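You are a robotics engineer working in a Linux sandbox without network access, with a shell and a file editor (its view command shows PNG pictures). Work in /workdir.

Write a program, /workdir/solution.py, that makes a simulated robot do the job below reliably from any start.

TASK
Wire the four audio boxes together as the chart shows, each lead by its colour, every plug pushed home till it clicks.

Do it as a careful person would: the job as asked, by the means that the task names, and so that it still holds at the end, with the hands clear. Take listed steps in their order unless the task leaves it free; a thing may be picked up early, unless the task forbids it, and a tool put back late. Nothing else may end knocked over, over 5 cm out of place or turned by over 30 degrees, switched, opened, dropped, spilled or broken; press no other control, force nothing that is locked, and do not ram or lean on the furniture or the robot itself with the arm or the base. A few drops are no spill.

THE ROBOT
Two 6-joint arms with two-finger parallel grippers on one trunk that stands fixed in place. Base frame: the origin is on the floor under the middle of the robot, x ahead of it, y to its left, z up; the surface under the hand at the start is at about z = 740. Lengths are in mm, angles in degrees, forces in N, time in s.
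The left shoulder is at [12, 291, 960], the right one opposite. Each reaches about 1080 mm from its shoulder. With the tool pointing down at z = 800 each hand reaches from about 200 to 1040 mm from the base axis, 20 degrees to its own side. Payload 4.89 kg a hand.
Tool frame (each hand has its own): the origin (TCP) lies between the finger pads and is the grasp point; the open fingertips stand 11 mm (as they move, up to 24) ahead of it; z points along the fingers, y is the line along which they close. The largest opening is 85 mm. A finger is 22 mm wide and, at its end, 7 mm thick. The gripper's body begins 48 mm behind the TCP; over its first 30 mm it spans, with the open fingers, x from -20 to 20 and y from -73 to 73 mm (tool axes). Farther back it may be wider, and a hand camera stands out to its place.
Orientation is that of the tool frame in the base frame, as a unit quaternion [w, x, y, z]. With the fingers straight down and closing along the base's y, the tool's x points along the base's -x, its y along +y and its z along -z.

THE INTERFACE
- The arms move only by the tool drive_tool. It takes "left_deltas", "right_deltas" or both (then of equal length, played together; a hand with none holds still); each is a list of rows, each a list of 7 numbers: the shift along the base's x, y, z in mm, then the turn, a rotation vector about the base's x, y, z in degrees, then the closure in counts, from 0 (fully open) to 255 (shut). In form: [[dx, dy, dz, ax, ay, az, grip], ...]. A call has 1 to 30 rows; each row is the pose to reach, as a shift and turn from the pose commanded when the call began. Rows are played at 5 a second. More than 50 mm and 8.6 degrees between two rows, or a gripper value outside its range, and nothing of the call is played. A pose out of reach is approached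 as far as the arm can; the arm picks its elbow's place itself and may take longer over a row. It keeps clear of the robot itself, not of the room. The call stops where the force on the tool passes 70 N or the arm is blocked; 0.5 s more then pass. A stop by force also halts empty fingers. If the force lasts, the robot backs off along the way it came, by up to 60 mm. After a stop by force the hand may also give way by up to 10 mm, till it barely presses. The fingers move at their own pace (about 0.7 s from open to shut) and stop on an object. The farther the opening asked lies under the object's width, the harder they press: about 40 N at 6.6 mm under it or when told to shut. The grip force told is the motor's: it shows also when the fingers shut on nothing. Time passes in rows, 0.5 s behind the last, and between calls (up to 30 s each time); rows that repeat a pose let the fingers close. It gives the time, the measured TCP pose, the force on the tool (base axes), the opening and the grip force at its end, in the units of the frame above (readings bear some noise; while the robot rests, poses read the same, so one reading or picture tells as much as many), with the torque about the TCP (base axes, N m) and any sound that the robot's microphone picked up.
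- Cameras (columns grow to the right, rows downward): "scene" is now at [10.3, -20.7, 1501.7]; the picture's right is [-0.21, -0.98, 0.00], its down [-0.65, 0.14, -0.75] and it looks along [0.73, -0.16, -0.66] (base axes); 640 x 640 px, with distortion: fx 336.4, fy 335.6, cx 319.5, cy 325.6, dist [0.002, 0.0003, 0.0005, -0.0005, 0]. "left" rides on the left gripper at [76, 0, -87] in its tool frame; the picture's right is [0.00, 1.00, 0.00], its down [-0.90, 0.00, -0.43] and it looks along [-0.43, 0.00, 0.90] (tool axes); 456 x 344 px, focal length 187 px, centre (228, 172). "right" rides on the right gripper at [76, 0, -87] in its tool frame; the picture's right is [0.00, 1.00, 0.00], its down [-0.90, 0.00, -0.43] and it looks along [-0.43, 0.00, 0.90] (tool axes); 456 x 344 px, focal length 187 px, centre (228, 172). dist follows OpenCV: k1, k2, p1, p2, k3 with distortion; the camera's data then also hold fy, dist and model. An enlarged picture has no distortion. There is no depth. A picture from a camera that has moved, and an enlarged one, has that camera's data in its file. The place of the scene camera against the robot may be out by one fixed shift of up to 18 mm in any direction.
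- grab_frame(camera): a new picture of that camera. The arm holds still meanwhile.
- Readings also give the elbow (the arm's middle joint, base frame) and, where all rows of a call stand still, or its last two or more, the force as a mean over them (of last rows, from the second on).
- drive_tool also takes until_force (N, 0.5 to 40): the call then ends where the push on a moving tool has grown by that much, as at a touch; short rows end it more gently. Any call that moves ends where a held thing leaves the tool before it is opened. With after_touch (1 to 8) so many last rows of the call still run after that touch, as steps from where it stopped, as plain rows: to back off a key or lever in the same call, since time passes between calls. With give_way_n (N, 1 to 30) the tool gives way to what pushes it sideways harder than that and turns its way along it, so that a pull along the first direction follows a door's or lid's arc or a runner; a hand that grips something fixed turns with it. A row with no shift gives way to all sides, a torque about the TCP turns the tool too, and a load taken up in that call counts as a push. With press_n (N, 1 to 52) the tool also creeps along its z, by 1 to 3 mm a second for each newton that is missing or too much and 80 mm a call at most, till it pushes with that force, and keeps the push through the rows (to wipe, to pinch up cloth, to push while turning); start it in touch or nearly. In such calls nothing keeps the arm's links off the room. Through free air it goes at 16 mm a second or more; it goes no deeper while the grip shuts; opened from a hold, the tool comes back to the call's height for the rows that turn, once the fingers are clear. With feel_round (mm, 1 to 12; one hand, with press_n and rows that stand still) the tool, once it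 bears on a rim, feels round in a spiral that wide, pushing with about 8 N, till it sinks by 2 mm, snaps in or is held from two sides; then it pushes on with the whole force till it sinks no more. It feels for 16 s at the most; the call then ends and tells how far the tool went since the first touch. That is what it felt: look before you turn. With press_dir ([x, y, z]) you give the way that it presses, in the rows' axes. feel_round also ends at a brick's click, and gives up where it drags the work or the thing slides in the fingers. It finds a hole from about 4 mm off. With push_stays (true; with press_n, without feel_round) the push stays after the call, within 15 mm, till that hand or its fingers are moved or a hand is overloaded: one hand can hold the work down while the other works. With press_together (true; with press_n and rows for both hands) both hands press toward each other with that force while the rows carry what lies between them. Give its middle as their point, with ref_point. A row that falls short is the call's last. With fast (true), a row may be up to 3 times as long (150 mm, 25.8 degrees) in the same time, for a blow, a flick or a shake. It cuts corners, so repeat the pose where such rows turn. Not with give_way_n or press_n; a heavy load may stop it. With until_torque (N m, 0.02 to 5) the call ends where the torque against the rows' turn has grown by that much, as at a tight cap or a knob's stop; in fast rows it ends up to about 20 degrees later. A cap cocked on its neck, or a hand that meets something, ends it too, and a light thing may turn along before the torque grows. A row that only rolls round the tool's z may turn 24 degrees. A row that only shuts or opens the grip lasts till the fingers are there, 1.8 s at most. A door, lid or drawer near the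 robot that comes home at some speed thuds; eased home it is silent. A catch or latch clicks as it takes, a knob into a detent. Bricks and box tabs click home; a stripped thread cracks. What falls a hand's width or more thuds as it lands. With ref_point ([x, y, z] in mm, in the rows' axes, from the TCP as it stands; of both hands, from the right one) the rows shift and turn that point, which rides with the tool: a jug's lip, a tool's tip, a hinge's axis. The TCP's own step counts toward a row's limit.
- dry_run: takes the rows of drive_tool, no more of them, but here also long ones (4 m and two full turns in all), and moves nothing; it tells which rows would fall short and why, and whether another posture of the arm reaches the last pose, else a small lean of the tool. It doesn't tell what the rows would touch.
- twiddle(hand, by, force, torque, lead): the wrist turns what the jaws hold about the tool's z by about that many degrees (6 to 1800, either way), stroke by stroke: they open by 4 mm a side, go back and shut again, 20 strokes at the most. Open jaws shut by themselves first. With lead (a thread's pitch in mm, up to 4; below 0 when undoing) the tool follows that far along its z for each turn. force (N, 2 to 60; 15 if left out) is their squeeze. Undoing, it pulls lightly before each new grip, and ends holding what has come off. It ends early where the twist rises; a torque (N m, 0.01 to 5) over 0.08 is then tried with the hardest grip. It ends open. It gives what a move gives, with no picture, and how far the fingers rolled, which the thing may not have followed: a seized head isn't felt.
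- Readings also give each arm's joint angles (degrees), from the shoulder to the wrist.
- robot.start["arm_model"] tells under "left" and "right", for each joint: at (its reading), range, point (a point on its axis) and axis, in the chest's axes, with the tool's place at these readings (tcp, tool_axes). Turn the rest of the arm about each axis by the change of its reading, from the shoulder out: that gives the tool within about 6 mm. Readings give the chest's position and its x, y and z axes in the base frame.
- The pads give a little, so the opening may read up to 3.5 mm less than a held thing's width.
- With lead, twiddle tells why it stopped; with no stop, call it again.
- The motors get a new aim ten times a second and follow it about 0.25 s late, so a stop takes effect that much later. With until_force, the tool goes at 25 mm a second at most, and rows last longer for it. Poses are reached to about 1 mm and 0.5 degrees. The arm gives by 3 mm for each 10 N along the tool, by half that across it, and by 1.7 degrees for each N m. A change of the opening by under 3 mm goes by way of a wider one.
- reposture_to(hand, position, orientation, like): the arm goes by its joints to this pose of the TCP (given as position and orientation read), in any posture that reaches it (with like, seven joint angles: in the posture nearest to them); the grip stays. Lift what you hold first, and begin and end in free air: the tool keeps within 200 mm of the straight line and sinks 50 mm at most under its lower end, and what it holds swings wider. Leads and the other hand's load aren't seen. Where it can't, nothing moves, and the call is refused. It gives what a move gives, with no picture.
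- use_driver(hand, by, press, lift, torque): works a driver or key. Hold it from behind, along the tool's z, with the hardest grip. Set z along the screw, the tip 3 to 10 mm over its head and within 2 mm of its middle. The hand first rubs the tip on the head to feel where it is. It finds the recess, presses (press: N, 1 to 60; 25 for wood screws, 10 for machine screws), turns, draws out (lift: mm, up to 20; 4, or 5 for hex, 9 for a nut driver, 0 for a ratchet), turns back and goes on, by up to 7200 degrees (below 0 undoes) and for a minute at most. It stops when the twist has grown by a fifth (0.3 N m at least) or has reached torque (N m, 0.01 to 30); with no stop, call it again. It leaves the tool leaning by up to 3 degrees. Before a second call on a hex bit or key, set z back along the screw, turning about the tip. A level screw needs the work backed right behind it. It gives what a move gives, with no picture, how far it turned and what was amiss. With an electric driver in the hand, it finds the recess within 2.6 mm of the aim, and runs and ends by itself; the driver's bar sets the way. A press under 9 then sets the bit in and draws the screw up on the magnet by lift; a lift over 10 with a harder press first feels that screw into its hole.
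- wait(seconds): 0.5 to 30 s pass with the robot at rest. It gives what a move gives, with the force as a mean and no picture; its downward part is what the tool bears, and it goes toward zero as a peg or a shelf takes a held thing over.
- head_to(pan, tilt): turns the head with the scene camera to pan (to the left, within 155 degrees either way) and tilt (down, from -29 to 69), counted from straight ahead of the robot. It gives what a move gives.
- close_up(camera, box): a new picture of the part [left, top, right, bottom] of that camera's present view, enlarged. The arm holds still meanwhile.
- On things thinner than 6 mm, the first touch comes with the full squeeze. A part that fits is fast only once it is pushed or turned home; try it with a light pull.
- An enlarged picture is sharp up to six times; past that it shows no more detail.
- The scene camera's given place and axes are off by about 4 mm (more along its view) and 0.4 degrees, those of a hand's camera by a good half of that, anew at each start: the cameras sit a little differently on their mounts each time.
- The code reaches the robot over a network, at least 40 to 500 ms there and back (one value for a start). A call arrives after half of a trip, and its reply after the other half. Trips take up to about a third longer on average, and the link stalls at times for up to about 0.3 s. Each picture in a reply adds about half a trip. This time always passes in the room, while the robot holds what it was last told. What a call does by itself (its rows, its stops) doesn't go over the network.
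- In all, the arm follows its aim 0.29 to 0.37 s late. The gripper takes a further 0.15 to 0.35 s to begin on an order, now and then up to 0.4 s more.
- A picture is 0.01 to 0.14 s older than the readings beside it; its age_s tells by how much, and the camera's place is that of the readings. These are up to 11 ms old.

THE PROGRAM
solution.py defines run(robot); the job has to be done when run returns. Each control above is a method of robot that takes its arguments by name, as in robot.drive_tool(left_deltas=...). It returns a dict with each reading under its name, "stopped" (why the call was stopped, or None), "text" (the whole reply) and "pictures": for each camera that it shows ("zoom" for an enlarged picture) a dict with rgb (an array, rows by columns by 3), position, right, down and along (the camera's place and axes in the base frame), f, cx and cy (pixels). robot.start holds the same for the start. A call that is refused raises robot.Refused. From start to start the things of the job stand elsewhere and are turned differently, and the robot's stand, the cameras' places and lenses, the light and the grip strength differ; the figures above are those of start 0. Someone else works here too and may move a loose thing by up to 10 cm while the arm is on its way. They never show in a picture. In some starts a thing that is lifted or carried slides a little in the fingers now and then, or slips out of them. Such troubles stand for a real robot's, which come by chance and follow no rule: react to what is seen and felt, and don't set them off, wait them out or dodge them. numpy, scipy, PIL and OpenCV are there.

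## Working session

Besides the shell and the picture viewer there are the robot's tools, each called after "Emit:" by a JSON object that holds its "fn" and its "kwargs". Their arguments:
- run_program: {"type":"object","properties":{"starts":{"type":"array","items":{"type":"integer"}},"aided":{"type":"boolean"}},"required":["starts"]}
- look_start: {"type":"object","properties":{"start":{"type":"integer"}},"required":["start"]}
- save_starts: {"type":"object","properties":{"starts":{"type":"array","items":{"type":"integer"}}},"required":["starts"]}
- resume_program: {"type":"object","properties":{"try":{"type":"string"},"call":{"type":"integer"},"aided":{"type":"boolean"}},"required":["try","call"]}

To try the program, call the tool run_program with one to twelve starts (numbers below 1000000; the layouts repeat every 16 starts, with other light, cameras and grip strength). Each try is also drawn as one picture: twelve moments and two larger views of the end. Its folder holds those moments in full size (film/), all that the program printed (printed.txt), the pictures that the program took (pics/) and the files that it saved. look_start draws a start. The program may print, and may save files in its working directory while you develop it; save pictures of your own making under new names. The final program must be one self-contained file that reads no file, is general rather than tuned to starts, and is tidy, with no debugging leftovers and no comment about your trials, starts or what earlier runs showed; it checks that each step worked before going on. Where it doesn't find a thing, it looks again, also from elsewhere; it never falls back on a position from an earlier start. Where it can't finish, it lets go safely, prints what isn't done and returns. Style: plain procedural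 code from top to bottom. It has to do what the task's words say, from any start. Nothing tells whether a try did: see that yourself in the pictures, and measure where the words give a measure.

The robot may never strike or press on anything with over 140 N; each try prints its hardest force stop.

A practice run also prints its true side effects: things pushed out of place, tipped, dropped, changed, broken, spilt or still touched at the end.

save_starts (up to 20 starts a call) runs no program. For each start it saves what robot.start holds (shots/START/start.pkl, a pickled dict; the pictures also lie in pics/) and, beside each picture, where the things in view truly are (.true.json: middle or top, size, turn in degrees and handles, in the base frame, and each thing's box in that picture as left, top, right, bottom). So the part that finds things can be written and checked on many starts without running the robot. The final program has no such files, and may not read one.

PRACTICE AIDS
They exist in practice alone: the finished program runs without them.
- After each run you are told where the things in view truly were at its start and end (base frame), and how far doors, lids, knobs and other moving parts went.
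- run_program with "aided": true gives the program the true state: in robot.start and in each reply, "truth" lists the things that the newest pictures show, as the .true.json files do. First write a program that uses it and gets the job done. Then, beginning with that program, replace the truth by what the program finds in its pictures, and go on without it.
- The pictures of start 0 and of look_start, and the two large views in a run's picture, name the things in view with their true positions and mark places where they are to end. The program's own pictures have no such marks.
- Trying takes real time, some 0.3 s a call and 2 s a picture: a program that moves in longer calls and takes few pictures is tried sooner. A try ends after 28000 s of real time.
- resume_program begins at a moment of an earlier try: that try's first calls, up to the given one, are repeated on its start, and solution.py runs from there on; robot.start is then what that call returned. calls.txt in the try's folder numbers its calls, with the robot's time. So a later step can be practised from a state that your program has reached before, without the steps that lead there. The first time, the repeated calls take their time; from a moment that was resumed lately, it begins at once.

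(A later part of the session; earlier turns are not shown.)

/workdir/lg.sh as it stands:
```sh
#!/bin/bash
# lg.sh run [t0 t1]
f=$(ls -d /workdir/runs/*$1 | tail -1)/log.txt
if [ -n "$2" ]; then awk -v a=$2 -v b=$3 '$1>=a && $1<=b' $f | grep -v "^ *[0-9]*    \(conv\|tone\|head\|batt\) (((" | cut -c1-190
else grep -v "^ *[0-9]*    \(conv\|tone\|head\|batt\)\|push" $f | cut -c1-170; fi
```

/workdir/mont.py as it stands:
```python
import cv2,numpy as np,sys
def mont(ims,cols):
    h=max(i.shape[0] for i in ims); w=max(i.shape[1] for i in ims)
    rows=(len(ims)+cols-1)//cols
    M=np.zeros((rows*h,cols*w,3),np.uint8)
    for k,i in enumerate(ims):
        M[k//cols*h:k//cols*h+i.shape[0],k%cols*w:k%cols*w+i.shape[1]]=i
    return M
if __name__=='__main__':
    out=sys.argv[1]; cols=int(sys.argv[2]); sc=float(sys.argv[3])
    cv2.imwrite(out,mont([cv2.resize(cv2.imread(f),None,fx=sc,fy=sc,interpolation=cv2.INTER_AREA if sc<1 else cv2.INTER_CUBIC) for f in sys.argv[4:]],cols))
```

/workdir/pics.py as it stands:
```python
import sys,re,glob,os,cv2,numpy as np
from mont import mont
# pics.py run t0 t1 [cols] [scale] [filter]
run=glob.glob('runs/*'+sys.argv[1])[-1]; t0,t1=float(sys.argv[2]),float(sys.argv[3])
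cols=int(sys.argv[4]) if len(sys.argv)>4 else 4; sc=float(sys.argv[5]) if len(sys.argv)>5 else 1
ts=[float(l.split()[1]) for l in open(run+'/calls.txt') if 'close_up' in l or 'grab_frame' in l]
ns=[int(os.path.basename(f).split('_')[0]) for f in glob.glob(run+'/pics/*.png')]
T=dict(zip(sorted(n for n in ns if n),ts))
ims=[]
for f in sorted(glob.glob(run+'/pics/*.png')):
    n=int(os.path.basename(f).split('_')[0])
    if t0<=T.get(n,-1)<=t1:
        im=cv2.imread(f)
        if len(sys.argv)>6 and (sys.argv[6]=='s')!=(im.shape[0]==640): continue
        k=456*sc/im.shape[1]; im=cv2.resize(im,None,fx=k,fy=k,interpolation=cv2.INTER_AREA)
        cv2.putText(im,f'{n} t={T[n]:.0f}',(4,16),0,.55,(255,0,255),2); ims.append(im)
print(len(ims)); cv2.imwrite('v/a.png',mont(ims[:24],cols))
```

Emit:
{"fn": "run_program", "kwargs": {"starts": [49,50,51,52,55,56,57,58,59,60,61,62]}}

```text
start 49: the program ran to its end; ended at 887 s after 516 calls; force stops 0; side effects: none; picture: runs/011_start49/film.png
truly, at the start (base frame, mm): white signal lead middle [690.0, -83.0, 744.0]; white jack plug middle [797.0, -72.0, 746.0], turned -95.0 degrees; white jack plug middle [792.0, -116.0, 746.0], turned -98.0 degrees; red signal lead middle [821.0, 75.0, 743.0]; red jack plug middle [911.0, 14.0, 746.0], turned -136.0 degrees; red jack plug middle [879.0, -16.0, 746.0], turned -136.0 degrees; white signal lead middle [569.0, -120.0, 744.0]; white jack plug middle [646.0, -191.0, 746.0], turned -144.0 degrees; white jack plug middle [618.0, -216.0, 746.0], turned -144.0 degrees; red signal lead middle [653.0, -58.0, 745.0]; red jack plug middle [729.0, -137.0, 747.0], turned -144.0 degrees; red jack plug middle [690.0, -157.0, 747.0], turned -149.0 degrees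; yellow power lead middle [441.0, -316.0, 742.0]; yellow power plug middle [546.0, -366.0, 746.0], turned -126.0 degrees; yellow power plug middle [520.0, -402.0, 746.0], turned -126.0 degrees; yellow power lead middle [583.0, -191.0, 742.0]
truly, at the end (base frame, mm): white signal lead middle [825.0, -116.0, 761.0]; white jack plug middle [847.0, -159.0, 766.0], turned -134.0 degrees; white jack plug middle [933.0, -74.0, 766.0], turned -135.0 degrees; red signal lead middle [792.0, -70.0, 755.0]; red jack plug middle [907.0, -98.0, 766.0], turned -135.0 degrees; red jack plug middle [822.0, -184.0, 766.0], turned -135.0 degrees; white signal lead middle [674.0, -196.0, 751.0]; white jack plug middle [797.0, -210.0, 766.0], turned -135.0 degrees; white jack plug middle [687.0, -318.0, 766.0], turned -135.0 degrees; red signal lead middle [711.0, -222.0, 760.0]; red jack plug middle [771.0, -235.0, 766.0], turned -135.0 degrees; red jack plug middle [662.0, -343.0, 766.0], turned -136.0 degrees; yellow power lead middle [508.0, -326.0, 752.0]; yellow power plug middle [629.0, -362.0, 766.0], turned -135.0 degrees; yellow power plug middle [544.0, -448.0, 766.0], turned -136.0 degrees; yellow power lead middle [585.0, -270.0, 754.0]
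All twelve plugs have clicked home.

start 50: the program ran to its end; ended at 666 s after 411 calls; force stops 0; side effects: none; picture: runs/011_start50/film.png
truly, at the start (base frame, mm): white signal lead middle [797.0, 38.0, 743.0]; white jack plug middle [860.0, -49.0, 746.0], turned -156.0 degrees; white jack plug middle [819.0, -67.0, 746.0], turned -156.0 degrees; red signal lead middle [891.0, 147.0, 743.0]; red jack plug middle [945.0, 54.0, 746.0], turned -162.0 degrees; red jack plug middle [903.0, 40.0, 746.0], turned -162.0 degrees; white signal lead middle [617.0, -146.0, 743.0]; white jack plug middle [706.0, -206.0, 746.0], turned -136.0 degrees; white jack plug middle [675.0, -236.0, 746.0], turned -136.0 degrees; red signal lead middle [724.0, -62.0, 743.0]; red jack plug middle [797.0, -142.0, 746.0], turned -150.0 degrees; red jack plug middle [759.0, -164.0, 746.0], turned -150.0 degrees; yellow power lead middle [405.0, -287.0, 742.0]; yellow power plug middle [520.0, -305.0, 746.0], turned -109.0 degrees; yellow power plug middle [506.0, -346.0, 746.0], turned -109.0 degrees; yellow power lead middle [544.0, -82.0, 743.0]
truly, at the end (base frame, mm): white signal lead middle [836.0, -28.0, 756.0]; white jack plug middle [959.0, -40.0, 766.0], turned -130.0 degrees; white jack plug middle [880.0, -127.0, 766.0], turned -135.0 degrees; red signal lead middle [825.0, -36.0, 756.0]; red jack plug middle [936.0, -67.0, 766.0], turned -131.0 degrees; red jack plug middle [855.0, -152.0, 766.0], turned -135.0 degrees; white signal lead middle [705.0, -164.0, 755.0]; white jack plug middle [829.0, -178.0, 766.0], turned -135.0 degrees; white jack plug middle [723.0, -283.0, 766.0], turned -135.0 degrees; red signal lead middle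 [682.0, -185.0, 753.0]; red jack plug middle [804.0, -203.0, 766.0], turned -135.0 degrees; red jack plug middle [697.0, -308.0, 766.0], turned -135.0 degrees; yellow power lead middle [542.0, -280.0, 752.0]; yellow power plug middle [665.0, -327.0, 766.0], turned -135.0 degrees; yellow power plug middle [563.0, -401.0, 766.0], turned -137.0 degrees; yellow power lead middle [614.0, -227.0, 755.0]
All twelve plugs have clicked home.

start 51: the program ran to its end; ended at 633 s after 374 calls; force stops 0; side effects: wj converter box tipped; wj tone box tipped; picture: runs/011_start51/film.png
truly, at the start (base frame, mm): white signal lead middle [760.0, -34.0, 743.0]; white jack plug middle [844.0, -100.0, 746.0], turned -140.0 degrees; white jack plug middle [810.0, -128.0, 746.0], turned -140.0 degrees; red signal lead middle [838.0, 42.0, 743.0]; red jack plug middle [906.0, -41.0, 746.0], turned -152.0 degrees; red jack plug middle [867.0, -62.0, 746.0], turned -152.0 degrees; white signal lead middle [619.0, -208.0, 744.0]; white jack plug middle [707.0, -277.0, 746.0], turned -139.0 degrees; white jack plug middle [666.0, -298.0, 747.0], turned -138.0 degrees; red signal lead middle [718.0, -116.0, 743.0]; red jack plug middle [773.0, -209.0, 746.0], turned -161.0 degrees; red jack plug middle [731.0, -223.0, 746.0], turned -161.0 degrees; yellow power lead middle [485.0, -367.0, 742.0]; yellow power plug middle [563.0, -453.0, 746.0], turned -149.0 degrees; yellow power plug middle [525.0, -476.0, 746.0], turned -149.0 degrees; yellow power lead middle [554.0, -214.0, 744.0]
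truly, at the end (base frame, mm): white signal lead middle [538.0, -390.0, 762.0]; white jack plug middle [609.0, -288.0, 747.0], turned -57.0 degrees; white jack plug middle [590.0, -456.0, 782.0], turned -114.0 degrees; red signal lead middle [705.0, -254.0, 955.0]; red jack plug middle [721.0, -215.0, 854.0], turned -10.0 degrees; red jack plug middle [708.0, -299.0, 855.0], turned -12.0 degrees; white signal lead middle [727.0, -329.0, 849.0]; white jack plug middle [743.0, -306.0, 854.0], turned 168.0 degrees; white jack plug middle [721.0, -353.0, 766.0], turned 46.0 degrees; red signal lead middle [687.0, -318.0, 854.0]; red jack plug middle [778.0, -314.0, 854.0], turned -14.0 degrees; red jack plug middle [696.0, -380.0, 766.0], turned -135.0 degrees; yellow power lead middle [540.0, -365.0, 751.0]; yellow power plug middle [664.0, -399.0, 766.0], turned -134.0 degrees; yellow power plug middle [578.0, -483.0, 766.0], turned -136.0 degrees; yellow power lead middle [676.0, -350.0, 815.0]
All twelve plugs have clicked home.

start 52: the program ran to its end; ended at 673 s after 401 calls; force stops 0; side effects: none; picture: runs/011_start52/film.png
truly, at the start (base frame, mm): white signal lead middle [791.0, 40.0, 743.0]; white jack plug middle [887.0, -9.0, 746.0], turned -129.0 degrees; white jack plug middle [859.0, -43.0, 746.0], turned -129.0 degrees; red signal lead middle [832.0, 97.0, 743.0]; red jack plug middle [940.0, 88.0, 746.0], turned -106.0 degrees; red jack plug middle [927.0, 46.0, 746.0], turned -106.0 degrees; white signal lead middle [647.0, -115.0, 743.0]; white jack plug middle [731.0, -181.0, 746.0], turned -140.0 degrees; white jack plug middle [698.0, -210.0, 746.0], turned -140.0 degrees; red signal lead middle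 [696.0, -48.0, 743.0]; red jack plug middle [798.0, -84.0, 746.0], turned -121.0 degrees; red jack plug middle [775.0, -121.0, 746.0], turned -121.0 degrees; yellow power lead middle [500.0, -237.0, 742.0]; yellow power plug middle [604.0, -288.0, 746.0], turned -127.0 degrees; yellow power plug middle [578.0, -323.0, 746.0], turned -127.0 degrees; yellow power lead middle [570.0, -176.0, 742.0]
truly, at the end (base frame, mm): white signal lead middle [875.0, 30.0, 754.0]; white jack plug middle [1001.0, 14.0, 766.0], turned -127.0 degrees; white jack plug middle [907.0, -75.0, 766.0], turned -133.0 degrees; red signal lead middle [866.0, 17.0, 754.0]; red jack plug middle [980.0, -15.0, 766.0], turned -127.0 degrees; red jack plug middle [882.0, -100.0, 766.0], turned -134.0 degrees; white signal lead middle [728.0, -133.0, 755.0]; white jack plug middle [858.0, -127.0, 766.0], turned -133.0 degrees; white jack plug middle [751.0, -246.0, 766.0], turned -132.0 degrees; red signal lead middle [710.0, -145.0, 754.0]; red jack plug middle [833.0, -153.0, 766.0], turned -133.0 degrees; red jack plug middle [726.0, -272.0, 766.0], turned -132.0 degrees; yellow power lead middle [576.0, -257.0, 751.0]; yellow power plug middle [695.0, -293.0, 766.0], turned -129.0 degrees; yellow power plug middle [614.0, -378.0, 766.0], turned -135.0 degrees; yellow power lead middle [670.0, -186.0, 753.0]
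All twelve plugs have clicked home.

start 55: the program ran to its end; ended at 883 s after 463 calls; force stops 0; side effects: none; picture: runs/011_start55/film.png
truly, at the start (base frame, mm): white signal lead middle [665.0, -101.0, 743.0]; white jack plug middle [767.0, -132.0, 746.0], turned -119.0 degrees; white jack plug middle [746.0, -170.0, 746.0], turned -119.0 degrees; red signal lead middle [831.0, 16.0, 743.0]; red jack plug middle [906.0, -62.0, 746.0], turned -148.0 degrees; red jack plug middle [868.0, -85.0, 746.0], turned -148.0 degrees; white signal lead middle [529.0, -206.0, 743.0]; white jack plug middle [629.0, -244.0, 746.0], turned -123.0 degrees; white jack plug middle [605.0, -281.0, 746.0], turned -123.0 degrees; red signal lead middle [651.0, -170.0, 743.0]; red jack plug middle [741.0, -229.0, 746.0], turned -135.0 degrees; red jack plug middle [710.0, -260.0, 746.0], turned -135.0 degrees; yellow power lead middle [362.0, -349.0, 742.0]; yellow power plug middle [471.0, -391.0, 746.0], turned -122.0 degrees; yellow power plug middle [447.0, -428.0, 746.0], turned -122.0 degrees; yellow power lead middle [494.0, -350.0, 742.0]
truly, at the end (base frame, mm): white signal lead middle [812.0, -121.0, 753.0]; white jack plug middle [933.0, -132.0, 766.0], turned -132.0 degrees; white jack plug middle [848.0, -230.0, 766.0], turned -135.0 degrees; red signal lead middle [800.0, -133.0, 754.0]; red jack plug middle [909.0, -159.0, 766.0], turned -132.0 degrees; red jack plug middle [822.0, -255.0, 766.0], turned -135.0 degrees; white signal lead middle [676.0, -276.0, 761.0]; white jack plug middle [797.0, -281.0, 766.0], turned -135.0 degrees; white jack plug middle [681.0, -378.0, 766.0], turned -135.0 degrees; red signal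 lead middle [656.0, -281.0, 756.0]; red jack plug middle [771.0, -306.0, 766.0], turned -135.0 degrees; red jack plug middle [656.0, -404.0, 766.0], turned -135.0 degrees; yellow power lead middle [502.0, -394.0, 752.0]; yellow power plug middle [623.0, -423.0, 765.0], turned -134.0 degrees; yellow power plug middle [543.0, -519.0, 766.0], turned -135.0 degrees; yellow power lead middle [587.0, -340.0, 753.0]
All twelve plugs have clicked home.

start 56: the program ran to its end; ended at 986 s after 496 calls; force stops 0; side effects: none; picture: runs/011_start56/film.png
truly, at the start (base frame, mm): white signal lead middle [745.0, 28.0, 743.0]; white jack plug middle [834.0, -32.0, 746.0], turned -135.0 degrees; white jack plug middle [803.0, -63.0, 746.0], turned -135.0 degrees; red signal lead middle [800.0, 124.0, 743.0]; red jack plug middle [882.0, 53.0, 746.0], turned -143.0 degrees; red jack plug middle [847.0, 26.0, 746.0], turned -143.0 degrees; white signal lead middle [584.0, -118.0, 744.0]; white jack plug middle [676.0, -175.0, 746.0], turned -134.0 degrees; white jack plug middle [643.0, -206.0, 746.0], turned -137.0 degrees; red signal lead middle [654.0, -37.0, 743.0]; red jack plug middle [749.0, -88.0, 746.0], turned -130.0 degrees; red jack plug middle [721.0, -122.0, 746.0], turned -130.0 degrees; yellow power lead middle [499.0, -284.0, 742.0]; yellow power plug middle [567.0, -378.0, 746.0], turned -155.0 degrees; yellow power plug middle [527.0, -397.0, 746.0], turned -155.0 degrees; yellow power lead middle [589.0, -159.0, 744.0]
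truly, at the end (base frame, mm): white signal lead middle [858.0, -5.0, 756.0]; white jack plug middle [867.0, -108.0, 766.0], turned -133.0 degrees; white jack plug middle [962.0, -28.0, 766.0], turned -133.0 degrees; red signal lead middle [819.0, -22.0, 753.0]; red jack plug middle [938.0, -55.0, 766.0], turned -133.0 degrees; red jack plug middle [841.0, -134.0, 766.0], turned -133.0 degrees; white signal lead middle [708.0, -184.0, 759.0]; white jack plug middle [817.0, -161.0, 766.0], turned -131.0 degrees; white jack plug middle [720.0, -275.0, 766.0], turned -139.0 degrees; red signal lead middle [699.0, -177.0, 754.0]; red jack plug middle [793.0, -187.0, 766.0], turned -133.0 degrees; red jack plug middle [693.0, -299.0, 766.0], turned -139.0 degrees; yellow power lead middle [539.0, -287.0, 753.0]; yellow power plug middle [659.0, -315.0, 765.0], turned -138.0 degrees; yellow power plug middle [579.0, -413.0, 766.0], turned -135.0 degrees; yellow power lead middle [648.0, -243.0, 762.0]
All twelve plugs have clicked home.

start 57: the program ran to its end; ended at 488 s after 291 calls; force stops 0; side effects: none; picture: runs/011_start57/film.png
truly, at the start (base frame, mm): white signal lead middle [741.0, 74.0, 743.0]; white jack plug middle [816.0, -3.0, 746.0], turned -147.0 degrees; white jack plug middle [779.0, -26.0, 746.0], turned -147.0 degrees; red signal lead middle [815.0, 167.0, 743.0]; red jack plug middle [882.0, 83.0, 746.0], turned -153.0 degrees; red jack plug middle [843.0, 63.0, 746.0], turned -153.0 degrees; white signal lead middle [575.0, -22.0, 743.0]; white jack plug middle [642.0, -107.0, 746.0], turned -154.0 degrees; white jack plug middle [602.0, -126.0, 746.0], turned -154.0 degrees; red signal lead middle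 [639.0, 21.0, 743.0]; red jack plug middle [733.0, -32.0, 746.0], turned -131.0 degrees; red jack plug middle [703.0, -65.0, 746.0], turned -131.0 degrees; yellow power lead middle [375.0, -269.0, 742.0]; yellow power plug middle [492.0, -275.0, 746.0], turned -104.0 degrees; yellow power plug middle [481.0, -317.0, 746.0], turned -104.0 degrees; yellow power lead middle [523.0, -179.0, 742.0]
truly, at the end (base frame, mm): white signal lead middle [741.0, 74.0, 743.0]; white jack plug middle [816.0, -3.0, 746.0], turned -147.0 degrees; white jack plug middle [779.0, -26.0, 746.0], turned -147.0 degrees; red signal lead middle [815.0, 167.0, 743.0]; red jack plug middle [882.0, 83.0, 746.0], turned -153.0 degrees; red jack plug middle [843.0, 63.0, 746.0], turned -153.0 degrees; white signal lead middle [634.0, -119.0, 758.0]; white jack plug middle [772.0, -141.0, 766.0], turned -125.0 degrees; white jack plug middle [643.0, -223.0, 766.0], turned -124.0 degrees; red signal lead middle [645.0, -105.0, 752.0]; red jack plug middle [752.0, -171.0, 766.0], turned -126.0 degrees; red jack plug middle [678.0, -187.0, 747.0], turned -128.0 degrees; yellow power lead middle [375.0, -269.0, 742.0]; yellow power plug middle [492.0, -275.0, 746.0], turned -104.0 degrees; yellow power plug middle [481.0, -317.0, 746.0], turned -104.0 degrees; yellow power lead middle [516.0, -174.0, 743.0]
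Not finished, as a plug could not be put in. No plug has clicked home in: converter socket 1, tone control socket 1, converter socket 2, tone control socket 2, headphone amp socket 2, tone control socket 5, battery socket 1, headphone amp socket 3, battery socket 2.

start 58: the program ran to its end; ended at 561 s after 288 calls; force stops 0; side effects: none; picture: runs/011_start58/film.png
truly, at the start (base frame, mm): white signal lead middle [765.0, -16.0, 743.0]; white jack plug middle [860.0, -67.0, 746.0], turned -130.0 degrees; white jack plug middle [831.0, -100.0, 746.0], turned -130.0 degrees; red signal lead middle [826.0, 19.0, 743.0]; red jack plug middle [931.0, -4.0, 746.0], turned -114.0 degrees; red jack plug middle [913.0, -44.0, 746.0], turned -114.0 degrees; white signal lead middle [637.0, -136.0, 743.0]; white jack plug middle [729.0, -190.0, 746.0], turned -133.0 degrees; white jack plug middle [699.0, -223.0, 746.0], turned -133.0 degrees; red signal lead middle [719.0, -127.0, 743.0]; red jack plug middle [822.0, -159.0, 746.0], turned -119.0 degrees; red jack plug middle [800.0, -198.0, 746.0], turned -119.0 degrees; yellow power lead middle [504.0, -245.0, 755.0]; yellow power plug middle [571.0, -339.0, 746.0], turned -156.0 degrees; yellow power plug middle [533.0, -354.0, 746.0], turned -157.0 degrees; yellow power lead middle [566.0, -204.0, 742.0]
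truly, at the end (base frame, mm): white signal lead middle [894.0, -40.0, 755.0]; white jack plug middle [1008.0, -65.0, 766.0], turned -140.0 degrees; white jack plug middle [918.0, -159.0, 766.0], turned -135.0 degrees; red signal lead middle [914.0, 6.0, 748.0]; red jack plug middle [1013.0, -24.0, 746.0], turned -125.0 degrees; red jack plug middle [981.0, -88.0, 766.0], turned -141.0 degrees; white signal lead middle [637.0, -136.0, 743.0]; white jack plug middle [728.0, -192.0, 747.0], turned -135.0 degrees; white jack plug middle [699.0, -223.0, 746.0], turned -133.0 degrees; red signal lead middle [715.0, -206.0, 757.0]; red jack plug middle [841.0, -235.0, 766.0], turned -135.0 degrees; red jack plug middle [716.0, -326.0, 766.0], turned -135.0 degrees; yellow power lead middle [562.0, -314.0, 761.0]; yellow power plug middle [682.0, -343.0, 766.0], turned -61.0 degrees; yellow power plug middle [602.0, -438.0, 766.0], turned -135.0 degrees; yellow power lead middle [566.0, -204.0, 742.0]
Not finished, as a plug could not be put in. No plug has clicked home in: tone control socket 2, tone control socket 3, headphone amp socket 1, tone control socket 5, battery socket 1.

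start 59: the program ran to its end; ended at 564 s after 330 calls; force stops 0; side effects: none; picture: runs/011_start59/film.png
truly, at the start (base frame, mm): white signal lead middle [713.0, 38.0, 744.0]; white jack plug middle [806.0, -15.0, 746.0], turned -130.0 degrees; white jack plug middle [776.0, -49.0, 746.0], turned -132.0 degrees; red signal lead middle [767.0, 108.0, 743.0]; red jack plug middle [866.0, 66.0, 746.0], turned -125.0 degrees; red jack plug middle [840.0, 30.0, 746.0], turned -125.0 degrees; white signal lead middle [553.0, -39.0, 743.0]; white jack plug middle [642.0, -99.0, 746.0], turned -136.0 degrees; white jack plug middle [610.0, -130.0, 746.0], turned -136.0 degrees; red signal lead middle [677.0, 13.0, 744.0]; red jack plug middle [741.0, -72.0, 747.0], turned -154.0 degrees; red jack plug middle [700.0, -94.0, 746.0], turned -158.0 degrees; yellow power lead middle [420.0, -152.0, 744.0]; yellow power plug middle [488.0, -242.0, 746.0], turned -154.0 degrees; yellow power plug middle [453.0, -267.0, 746.0], turned -151.0 degrees; yellow power lead middle [437.0, -123.0, 744.0]
truly, at the end (base frame, mm): white signal lead middle [811.0, 23.0, 753.0]; white jack plug middle [848.0, -88.0, 766.0], turned -136.0 degrees; white jack plug middle [729.0, -36.0, 747.0], turned 150.0 degrees; red signal lead middle [787.0, 8.0, 751.0]; red jack plug middle [894.0, -10.0, 766.0], turned -132.0 degrees; red jack plug middle [822.0, -113.0, 766.0], turned -136.0 degrees; white signal lead middle [674.0, -124.0, 753.0]; white jack plug middle [797.0, -139.0, 766.0], turned -135.0 degrees; white jack plug middle [687.0, -248.0, 766.0], turned -135.0 degrees; red signal lead middle [810.0, 72.0, 746.0]; red jack plug middle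 [727.0, -5.0, 747.0], turned 128.0 degrees; red jack plug middle [713.0, 44.0, 747.0], turned 123.0 degrees; yellow power lead middle [420.0, -152.0, 744.0]; yellow power plug middle [488.0, -242.0, 746.0], turned -154.0 degrees; yellow power plug middle [453.0, -267.0, 746.0], turned -151.0 degrees; yellow power lead middle [437.0, -123.0, 744.0]
Not finished, as a plug could not be put in. No plug has clicked home in: converter socket 1, tone control socket 4, headphone amp socket 2, tone control socket 5, battery socket 1, headphone amp socket 3, battery socket 2.

start 60: the program ran to its end; ended at 569 s after 356 calls; force stops 0; side effects: none; picture: runs/011_start60/film.png
truly, at the start (base frame, mm): white signal lead middle [761.0, -10.0, 743.0]; white jack plug middle [858.0, -56.0, 746.0], turned -127.0 degrees; white jack plug middle [832.0, -91.0, 746.0], turned -127.0 degrees; red signal lead middle [856.0, 86.0, 743.0]; red jack plug middle [940.0, 19.0, 746.0], turned -141.0 degrees; red jack plug middle [906.0, -9.0, 746.0], turned -140.0 degrees; white signal lead middle [650.0, -123.0, 743.0]; white jack plug middle [729.0, -196.0, 746.0], turned -145.0 degrees; white jack plug middle [693.0, -221.0, 746.0], turned -145.0 degrees; red signal lead middle [707.0, -83.0, 743.0]; red jack plug middle [794.0, -146.0, 746.0], turned -138.0 degrees; red jack plug middle [761.0, -176.0, 746.0], turned -138.0 degrees; yellow power lead middle [446.0, -306.0, 743.0]; yellow power plug middle [562.0, -315.0, 746.0], turned -104.0 degrees; yellow power plug middle [551.0, -357.0, 746.0], turned -105.0 degrees; yellow power lead middle [546.0, -294.0, 742.0]
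truly, at the end (base frame, mm): white signal lead middle [885.0, -43.0, 754.0]; white jack plug middle [1004.0, -73.0, 766.0], turned -135.0 degrees; white jack plug middle [915.0, -148.0, 766.0], turned -138.0 degrees; red signal lead middle [873.0, -54.0, 756.0]; red jack plug middle [978.0, -98.0, 766.0], turned -136.0 degrees; red jack plug middle [888.0, -173.0, 766.0], turned -138.0 degrees; white signal lead middle [739.0, -192.0, 754.0]; white jack plug middle [862.0, -197.0, 766.0], turned -138.0 degrees; white jack plug middle [757.0, -317.0, 766.0], turned -135.0 degrees; red signal lead middle [715.0, -215.0, 753.0]; red jack plug middle [835.0, -221.0, 766.0], turned -137.0 degrees; red jack plug middle [733.0, -344.0, 766.0], turned -135.0 degrees; yellow power lead middle [623.0, -306.0, 755.0]; yellow power plug middle [700.0, -362.0, 766.0], turned -135.0 degrees; yellow power plug middle [608.0, -445.0, 766.0], turned -139.0 degrees; yellow power lead middle [649.0, -271.0, 755.0]
All twelve plugs have clicked home.

start 61: the program ran to its end; ended at 703 s after 391 calls; force stops 0; side effects: none; picture: runs/011_start61/film.png
truly, at the start (base frame, mm): white signal lead middle [705.0, 20.0, 743.0]; white jack plug middle [789.0, -46.0, 746.0], turned -140.0 degrees; white jack plug middle [755.0, -74.0, 746.0], turned -140.0 degrees; red signal lead middle [716.0, 127.0, 743.0]; red jack plug middle [805.0, 66.0, 746.0], turned -136.0 degrees; red jack plug middle [774.0, 36.0, 746.0], turned -136.0 degrees; white signal lead middle [496.0, -164.0, 743.0]; white jack plug middle [603.0, -179.0, 746.0], turned -110.0 degrees; white jack plug middle [588.0, -221.0, 746.0], turned -110.0 degrees; red signal lead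 middle [591.0, -47.0, 743.0]; red jack plug middle [679.0, -109.0, 746.0], turned -137.0 degrees; red jack plug middle [647.0, -139.0, 746.0], turned -137.0 degrees; yellow power lead middle [453.0, -263.0, 743.0]; yellow power plug middle [491.0, -372.0, 746.0], turned -170.0 degrees; yellow power plug middle [448.0, -380.0, 746.0], turned -171.0 degrees; yellow power lead middle [399.0, -223.0, 745.0]
truly, at the end (base frame, mm): white signal lead middle [775.0, -4.0, 754.0]; white jack plug middle [898.0, -38.0, 766.0], turned -135.0 degrees; white jack plug middle [799.0, -105.0, 766.0], turned -135.0 degrees; red signal lead middle [765.0, -15.0, 755.0]; red jack plug middle [872.0, -63.0, 766.0], turned -135.0 degrees; red jack plug middle [775.0, -131.0, 766.0], turned -135.0 degrees; white signal lead middle [624.0, -153.0, 754.0]; white jack plug middle [749.0, -157.0, 766.0], turned -134.0 degrees; white jack plug middle [650.0, -271.0, 766.0], turned -136.0 degrees; red signal lead middle [612.0, -164.0, 753.0]; red jack plug middle [724.0, -182.0, 766.0], turned -135.0 degrees; red jack plug middle [624.0, -295.0, 766.0], turned -137.0 degrees; yellow power lead middle [470.0, -286.0, 752.0]; yellow power plug middle [591.0, -313.0, 766.0], turned -136.0 degrees; yellow power plug middle [508.0, -413.0, 766.0], turned -135.0 degrees; yellow power lead middle [542.0, -228.0, 755.0]
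All twelve plugs have clicked home.

start 62: the program ran to its end; ended at 746 s after 440 calls; force stops 1, the hardest at 70 N; side effects: none; picture: runs/011_start62/film.png
truly, at the start (base frame, mm): white signal lead middle [654.0, 5.0, 743.0]; white jack plug middle [733.0, -68.0, 746.0], turned -145.0 degrees; white jack plug middle [697.0, -94.0, 746.0], turned -145.0 degrees; red signal lead middle [756.0, 83.0, 743.0]; red jack plug middle [846.0, 24.0, 746.0], turned -135.0 degrees; red jack plug middle [815.0, -7.0, 746.0], turned -135.0 degrees; white signal lead middle [523.0, -154.0, 743.0]; white jack plug middle [600.0, -229.0, 746.0], turned -146.0 degrees; white jack plug middle [563.0, -254.0, 746.0], turned -146.0 degrees; red signal lead middle [537.0, -76.0, 743.0]; red jack plug middle [626.0, -137.0, 746.0], turned -136.0 degrees; red jack plug middle [595.0, -167.0, 746.0], turned -136.0 degrees; yellow power lead middle [348.0, -334.0, 742.0]; yellow power plug middle [462.0, -357.0, 746.0], turned -112.0 degrees; yellow power plug middle [445.0, -397.0, 746.0], turned -112.0 degrees; yellow power lead middle [406.0, -224.0, 742.0]
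truly, at the end (base frame, mm): white signal lead middle [748.0, -30.0, 752.0]; white jack plug middle [862.0, -73.0, 766.0], turned -135.0 degrees; white jack plug middle [762.0, -142.0, 766.0], turned -137.0 degrees; red signal lead middle [736.0, -96.0, 755.0]; red jack plug middle [837.0, -98.0, 766.0], turned -135.0 degrees; red jack plug middle [735.0, -165.0, 766.0], turned -133.0 degrees; white signal lead middle [590.0, -192.0, 755.0]; white jack plug middle [709.0, -190.0, 766.0], turned -137.0 degrees; white jack plug middle [616.0, -318.0, 766.0], turned -135.0 degrees; red signal lead middle [565.0, -213.0, 753.0]; red jack plug middle [682.0, -214.0, 766.0], turned -137.0 degrees; red jack plug middle [590.0, -343.0, 766.0], turned -135.0 degrees; yellow power lead middle [438.0, -319.0, 751.0]; yellow power plug middle [557.0, -362.0, 765.0], turned -133.0 degrees; yellow power plug middle [468.0, -438.0, 766.0], turned -137.0 degrees; yellow power lead middle [503.0, -256.0, 754.0]
All twelve plugs have clicked home.
```

```bash
cd /workdir && for s in 49 50 51 52 55 56 57 58 59 60 61 62; do echo "== $s $(grep -c calview runs/011_start$s/log.txt) $(tail -1 runs/011_start$s/log.txt)"; grep " cal " runs/011_start$s/log.txt | sed 's/{.*}//' | cut -c1-120; done; ./lg.sh 011_start51 | tail -28 | cut -c1-130
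```

```text
== 49 20  886 troubles [0, 0, 0, 7, 0, 0, 0, 0, 1, 0, 0, 0]
  23 cal right [-0.01 -0.04  0.14  1.41  2.49 -4.1 ] 767.21  0.06 6 [0.12 0.14]
  28 cal scene [-0.08 -0.21  0.26 -1.49 11.77 -1.65] 0.06
  46 cal left [-0.15 -0.27  0.3   1.42 -2.8   0.67] 767.36  0.1 8 [0.05 0.09]
== 50 20  666 troubles [0, 0, 0, 1, 0, 0, 0, 0, 2, 0, 0, 0]
  22 cal right [ 0.05  0.02  0.05 -0.45  1.63 -0.32] 766.73  0.06 10 [0.   0.08]
  27 cal scene [  0.24  -0.26   0.06 -11.29   7.12   5.26] 0.05
  44 cal left [ 0.04 -0.09 -0.2   1.49 -0.63 -3.68] 767.04  0.08 10 [0.04 0.07]
== 51 20  632 troubles [0, 0, 0, 0, 0, 0, 0, 0, 0, 0, 1, 0]
  24 cal right [-0.15  0.03  0.06 -1.73  1.32 -2.21] 766.38  0.07 8 [0.05 0.07]
  29 cal scene [ 0.46 -0.1  -0.14  3.33  2.63 25.54] 0.06
  47 cal left [ 0.06  0.09 -0.38  0.64 -1.68 -2.61] 766.57  0.09 9 [0.05 0.05]
== 52 20  672 troubles [0, 0, 0, 1, 0, 0, 0, 0, 0, 2, 0, 0]
  24 cal right [-0.06 -0.18 -0.14 -2.01 -0.35  1.92] 765.82  0.07 10 [0.03 0.01]
  29 cal scene [ 0.1   0.01 -0.63 -4.4  11.03  3.74] 0.05
  47 cal left [ 0.02  0.03  0.08  1.05 -3.61  1.73] 765.88  0.06 4 [-0.    0.03]
== 55 20  881 troubles [0, 0, 0, 1, 0, 0, 2, 0, 2, 0, 0, 0]
  29 cal right [ 0.09  0.08  0.05 -1.73  1.67  2.65] 765.88  0.08 10 [0.02 0.05]
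  34 cal scene [ 0.03 -0.21  0.08 -8.81  3.49  8.81] 0.03
  57 cal left [ 0.03  0.28  0.03 -2.82 -1.31 -6.79] 765.98  0.07 9 [-0.04  0.01]
== 56 20  984 troubles [2, 0, 0, 0, 0, 0, 0, 0, 2, 4, 0, 0]
  31 cal right [-0.48 -0.21 -0.16 -0.23  1.48 -2.53] 766.64  0.07 6 [0.03 0.03]
  37 cal scene [ 0.18  0.17  0.14 14.72  8.02  9.  ] 0.04
  61 cal left [-0.29  0.   -0.21 -1.49  0.76 -2.21] 766.68  0.11 8 [0.03 0.03]
== 57 20  488 troubles [0, 0, 0, 0, 0, 0, 0, 10, 0, 0, 0, 0]
  22 cal right [ 0.02  0.1  -0.04  0.39  3.61  4.95] 766.4  0.06 9 [0.05 0.08]
  28 cal scene [ 0.16  0.36 -0.25  8.06 13.45 -6.35] 0.04
  45 cal left [-0.32  0.1   0.03 -0.12 -2.45 -0.97] 766.42  0.09 10 [0.05 0.09]
== 58 20  464 troubles [0, 0, 0, 10, 0, 0, 0, 1, 0, 0, 0, 0]
  30 cal right [ 0.14  0.12 -0.22 -0.95 -0.08 -0.13] 766.27  0.07 10 [0.07 0.05]
  37 cal scene [ 0.4   0.06  0.02 -9.85  3.09 15.42] 0.03
  60 cal left [-0.   -0.02 -0.02 -3.05  0.39 -3.74] 766.52  0.09 10 [-0.03 -0.01]
== 59 20  564 troubles [10, 0, 0, 0, 0, 0, 0, 0, 0, 0, 0, 0]
  23 cal right [-0.06  0.08  0.06  0.08  1.46  0.67] 766.34  0.09 10 [0.03 0.  ]
  29 cal scene [  0.12   0.09  -0.36 -12.92   2.56  12.22] 0.04
  47 cal left [ 0.15 -0.   -0.17  1.48  0.12 -1.9 ] 766.56  0.09 10 [-0.01  0.01]
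== 60 20  569 troubles [0, 0, 0, 0, 0, 0, 0, 0, 0, 0, 0, 0]
  21 cal right [ 0.05  0.13  0.1  -2.34 -1.26 -1.73] 765.87  0.07 10 [0.03 0.07]
  26 cal scene [ 0.25 -0.18 -0.53 -0.86 12.93 -6.41] 0.04
  42 cal left [ 0.11  0.08  0.02  1.95 -2.08 -2.05] 766.12  0.1 10 [0.01 0.03]
== 61 20  701 troubles [0, 0, 0, 0, 0, 1, 0, 0, 1, 0, 0, 0]
  25 cal right [-0.03  0.24  0.15  1.95  0.93  1.6 ] 764.94  0.09 8 [0.03 0.05]
  31 cal scene [ 0.08 -0.13 -0.53  1.49  0.97 11.69] 0.04
  51 cal left [-0.05  0.1  -0.18 -1.86  0.04 -4.09] 765.43  0.11 10 [0.01 0.06]
== 62 20  745 troubles [0, 0, 0, 1, 0, 0, 0, 1, 0, 2, 0, 0]
  23 cal right [-0.08 -0.03 -0.07  0.6   0.53 -1.73] 765.75  0.08 10 [0.05 0.08]
  28 cal scene [ 0.    0.41 -0.26 -5.4  10.66 -1.99] 0.03
  46 cal left [-0.08 -0.18  0.1  -1.25  1.67 -4.22] 766.08  0.1 7 [0.03 0.06]
 481   in 18.6 [-7.0, 3.0, -0.2]
 486   home True [ 0.3 -0.   0.2] 12
 495 survey 9 [('r', 2.0), ('r', 2.0), ('w', 2.0)]
 495 white s,d,yaw -133 50 19 -> ('converter', 0) ['right', 22, 20, 746, 7] 
 503   look [-0.1 -0.1  0.1] z 7.1 dyaw -2 tilt 3 sc 2.05 fit 1.0
 510   grip [10.6  2.  20.4  1.5] short 1.9 w 13.3
 519   box (([-0.5,  0.9, -0. ]), ([0.7, 0. ]))
 519   held [ 0.2 -0.5  0.8] [-0. -0. -1.] 1.0 1
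 526   in 18.6 [-4.1, 3.7, 0.2]
 531   home True [ 1.3  0.4 -0.3] 9
 541 survey 10 [('r', 2.0), ('r', 1.8)]
 541 order [1] 3.2
 541 red s,d,yaw -198 91 -11 -> ('converter', 1) ['left', 35, 0, 782, 8] 
 549   look [ 2.2  0.3 -0.9] z 6.1 dyaw -6 tilt 2 sc 2.04 fit 0.96
 556   grip [ 0.  0. 24.  0.] short 0.6 w 12.8
 564   box (([2.9, 0.6, 0. ]), ([0. , 0.4]))
 564   held [0.4 0.6 0.7] [ 2. -2.  2.] 0.86 4
 573   in 18.6 [-8.7, 5.0, -0.3]
 577   home True [ 0.3 -0.3 -0.1] 11
 586 survey 11 [('r', 1.5)]
 586 red s,d,yaw -132 42 15 -> ('tone control', 1) ['right', 35, 0, 711, 0] 
 594   look [ 1.2 -0.3 -2.7] z 4.3 dyaw 2 tilt 3 sc 2.0 fit 0.86
 601   grip [ 0.  0. 24.  0.] short 1.4 w 12.9
 612   box (([-0.2,  1. ,  0.8]), ([0. , 0.3, 0. , 0. , 0.3]))
 612   held [-0.2 -0.3  1.8] [-0.  0. -0.] 0.86 1
 618   in 19.2 [-0.8, 3.4, -0.9]
 623   home True [ 1.4  0.1 -0.6] 9
 632 troubles [0, 0, 0, 0, 0, 0, 0, 0, 0, 0, 1, 0]
```

View /workdir/runs/011_start51/film.png

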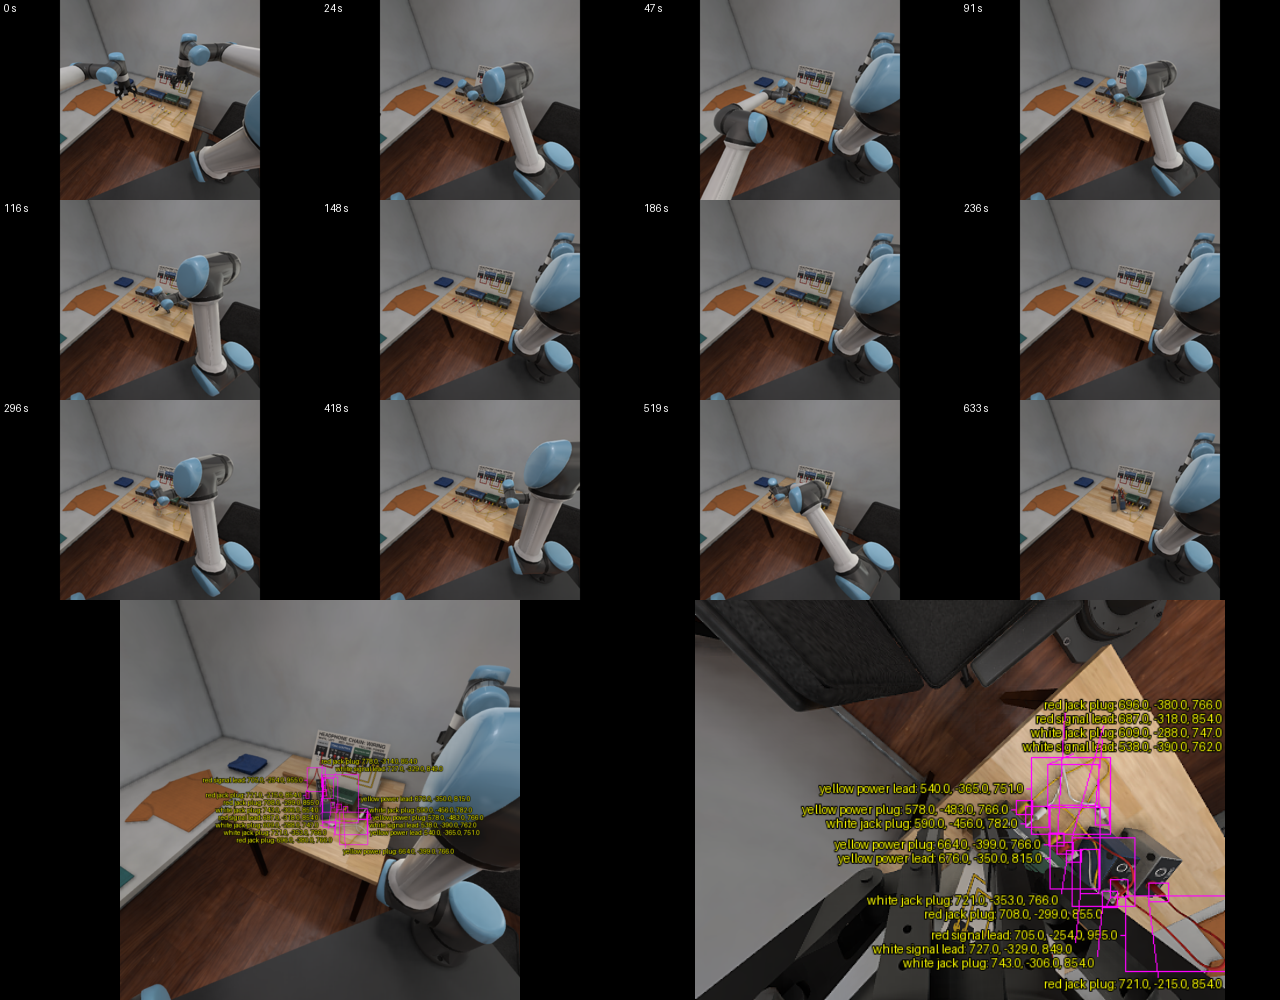

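```bash
cd /workdir && python pics.py 011_start51 580 640 4 1; tail -14 runs/011_start51/calls.txt | cut -c1-200
```

```text
11
361 615.7 s drive_tool
362 618.3 s drive_tool
363 619.5 s drive_tool
364 620.7 s drive_tool
365 622.0 s drive_tool
366 623.2 s drive_tool
367 624.3 s drive_tool
368 626.3 s drive_tool
369 627.9 s drive_tool
370 632.1 s drive_tool
371 632.2 s close_up
372 632.4 s close_up
373 632.6 s close_up
374 632.8 s close_up
```

View /workdir/v/a.png

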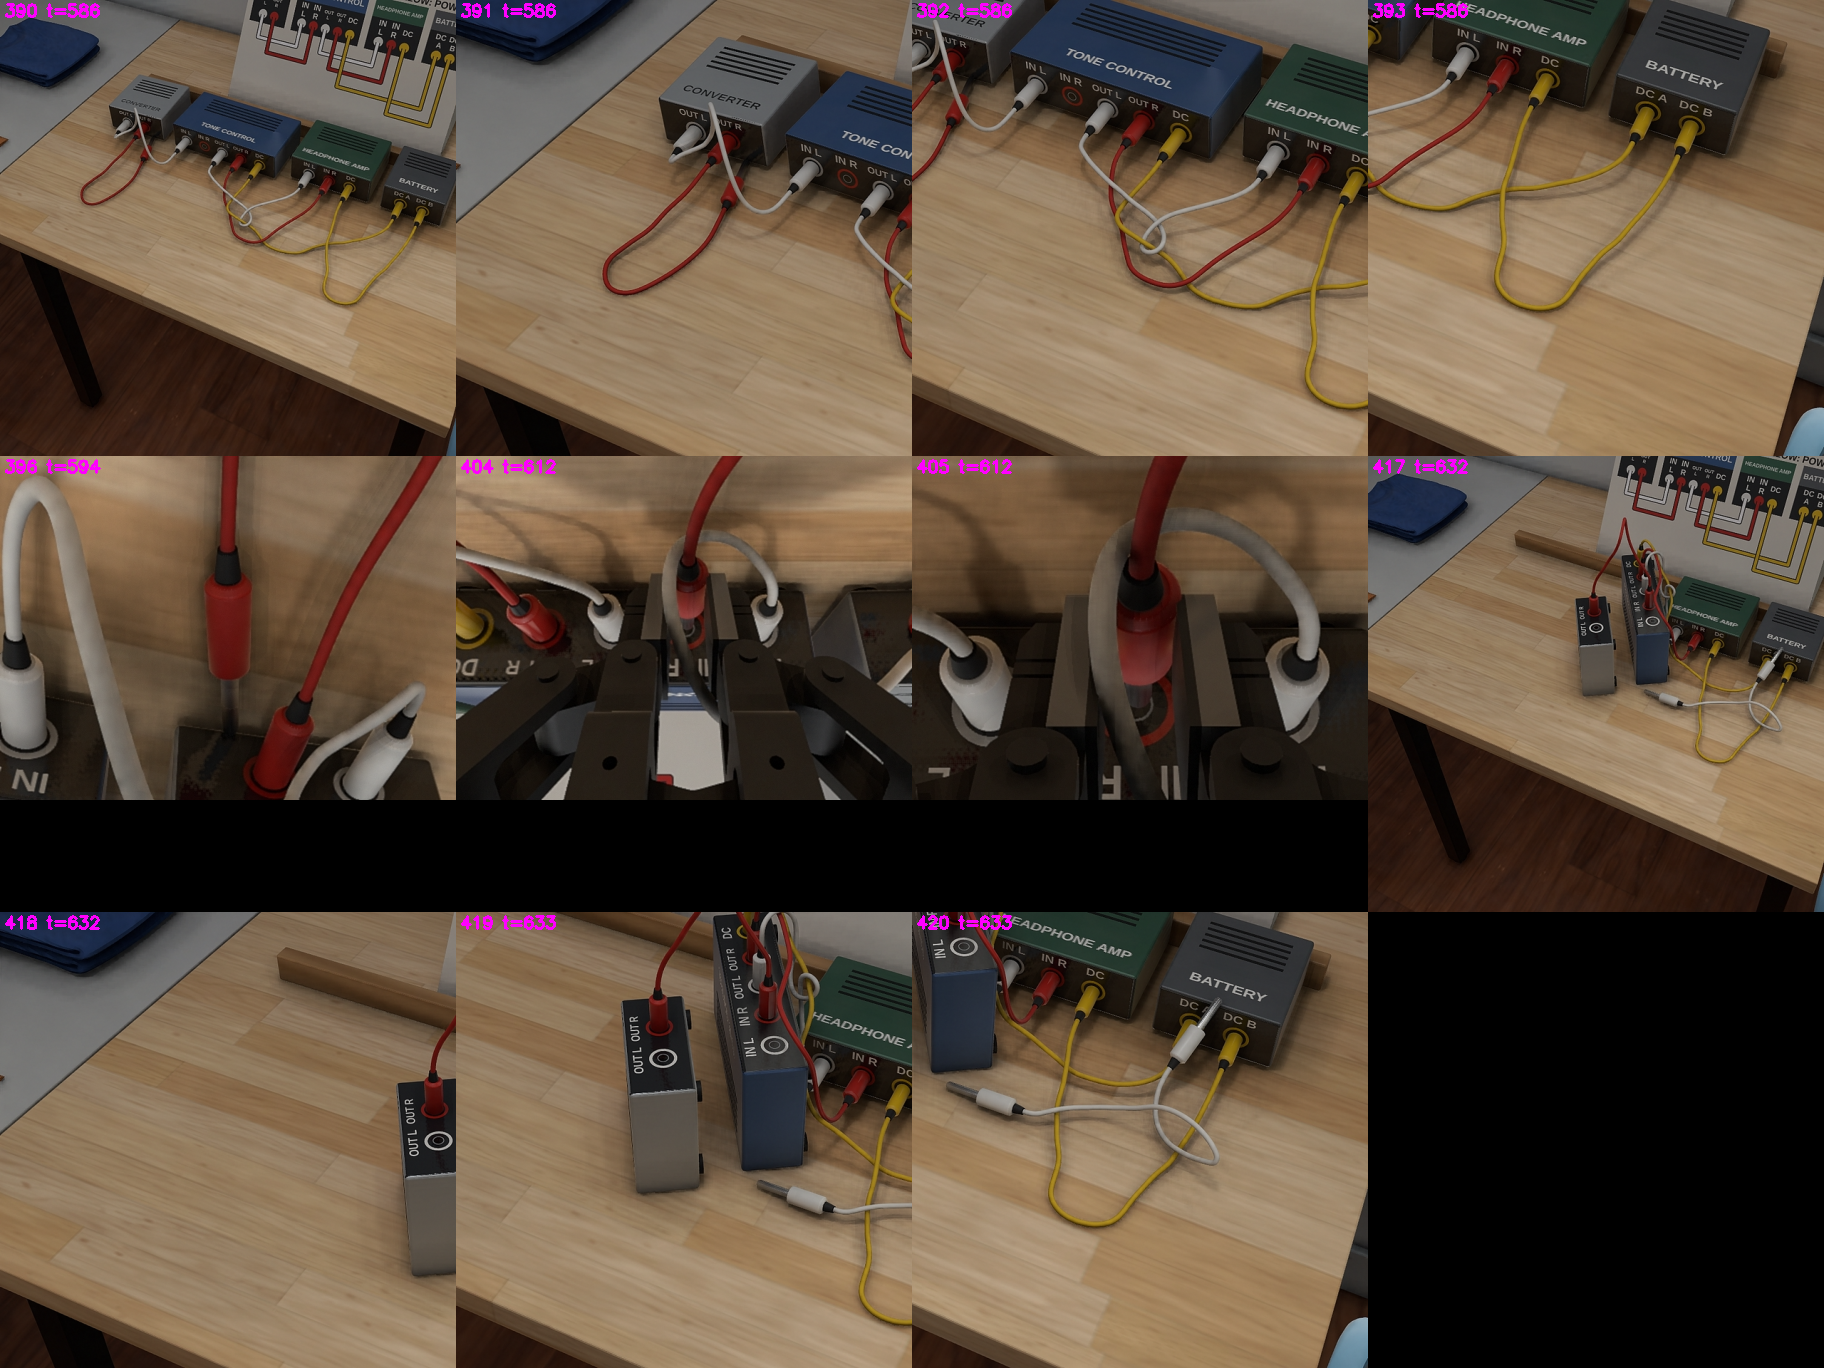

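```bash
cd /workdir && ./lg.sh 011_start51 440 545 | grep -v push | cut -c1-120; python pics.py 011_start51 445 545 5 0.8
```

```text
 442   home True [ 1.   0.5 -0. ] 9
 451    tone (([0., 0., 0.]), ([1. , 1. , 0.1, 0.1, 0.6]))
 451    head (([-0. ,  0.1,  0. ]), ([0.4, 0.1, 0.6]))
 451    conv (([-0.,  0., -0.]), ([1., 1.]))
 451    batt (([ 0.8,  0.2, -0.2]), ([0.6, 0.5]))
 451 survey 8 [('w', 2.0), ('r', 2.0), ('r', 2.0), ('w', 2.0)]
 451 order [0, 1] 2.9
 451 white s,d,yaw -66 96 -5 -> ('tone control', 0) ['right', 22, 0, 696, 7] 
 459   look [ 0.2  0.9 -1. ] z 6.0 dyaw 0 tilt 3 sc 2.05 fit 0.96
 466   grip [ 0.  0. 24.  0.] short -1.9 w 12.9
 474   box (([0.3, 0.5, 0.7]), ([0.8, 0.3, 0. , 0.2, 0. ]))
 474   held [ 0.8 -0.4  0.5] [-0. -0. -0.] 1.0 1
 481   in 18.6 [-7.0, 3.0, -0.2]
 486   home True [ 0.3 -0.   0.2] 12
 495    tone (([-0.2, -0.5, -0.8]), ([0.2, 1. , 0.1, 0. , 0.6]))
 495    head (([ 0.,  0., -0.]), ([0.4, 0.1, 0.6]))
 495    conv (([ 0.,  0., -0.]), ([1., 1.]))
 495    batt (([ 0., -0., -0.]), ([0.6, 0.5]))
 495 survey 9 [('r', 2.0), ('r', 2.0), ('w', 2.0)]
 495 white s,d,yaw -133 50 19 -> ('converter', 0) ['right', 22, 20, 746, 7] 
 503   look [-0.1 -0.1  0.1] z 7.1 dyaw -2 tilt 3 sc 2.05 fit 1.0
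 510   grip [10.6  2.  20.4  1.5] short 1.9 w 13.3
 519   box (([-0.5,  0.9, -0. ]), ([0.7, 0. ]))
 519   held [ 0.2 -0.5  0.8] [-0. -0. -1.] 1.0 1
 526   in 18.6 [-4.1, 3.7, 0.2]
 531   home True [ 1.3  0.4 -0.3] 9
 541    tone (([-0. ,  0.1,  0. ]), ([0.2, 1. , 0.1, 0. , 0.6]))
 541    head (([-0. , -0.1,  0. ]), ([0.4, 0.1, 0.6]))
 541    conv (([ 0.6, -1. , -0.1]), ([0.2, 1. ]))
 541    batt (([-0. , -0.1,  0. ]), ([0.6, 0.5]))
 541 survey 10 [('r', 2.0), ('r', 1.8)]
 541 order [1] 3.2
 541 red s,d,yaw -198 91 -11 -> ('converter', 1) ['left', 35, 0, 782, 8] 
18
```

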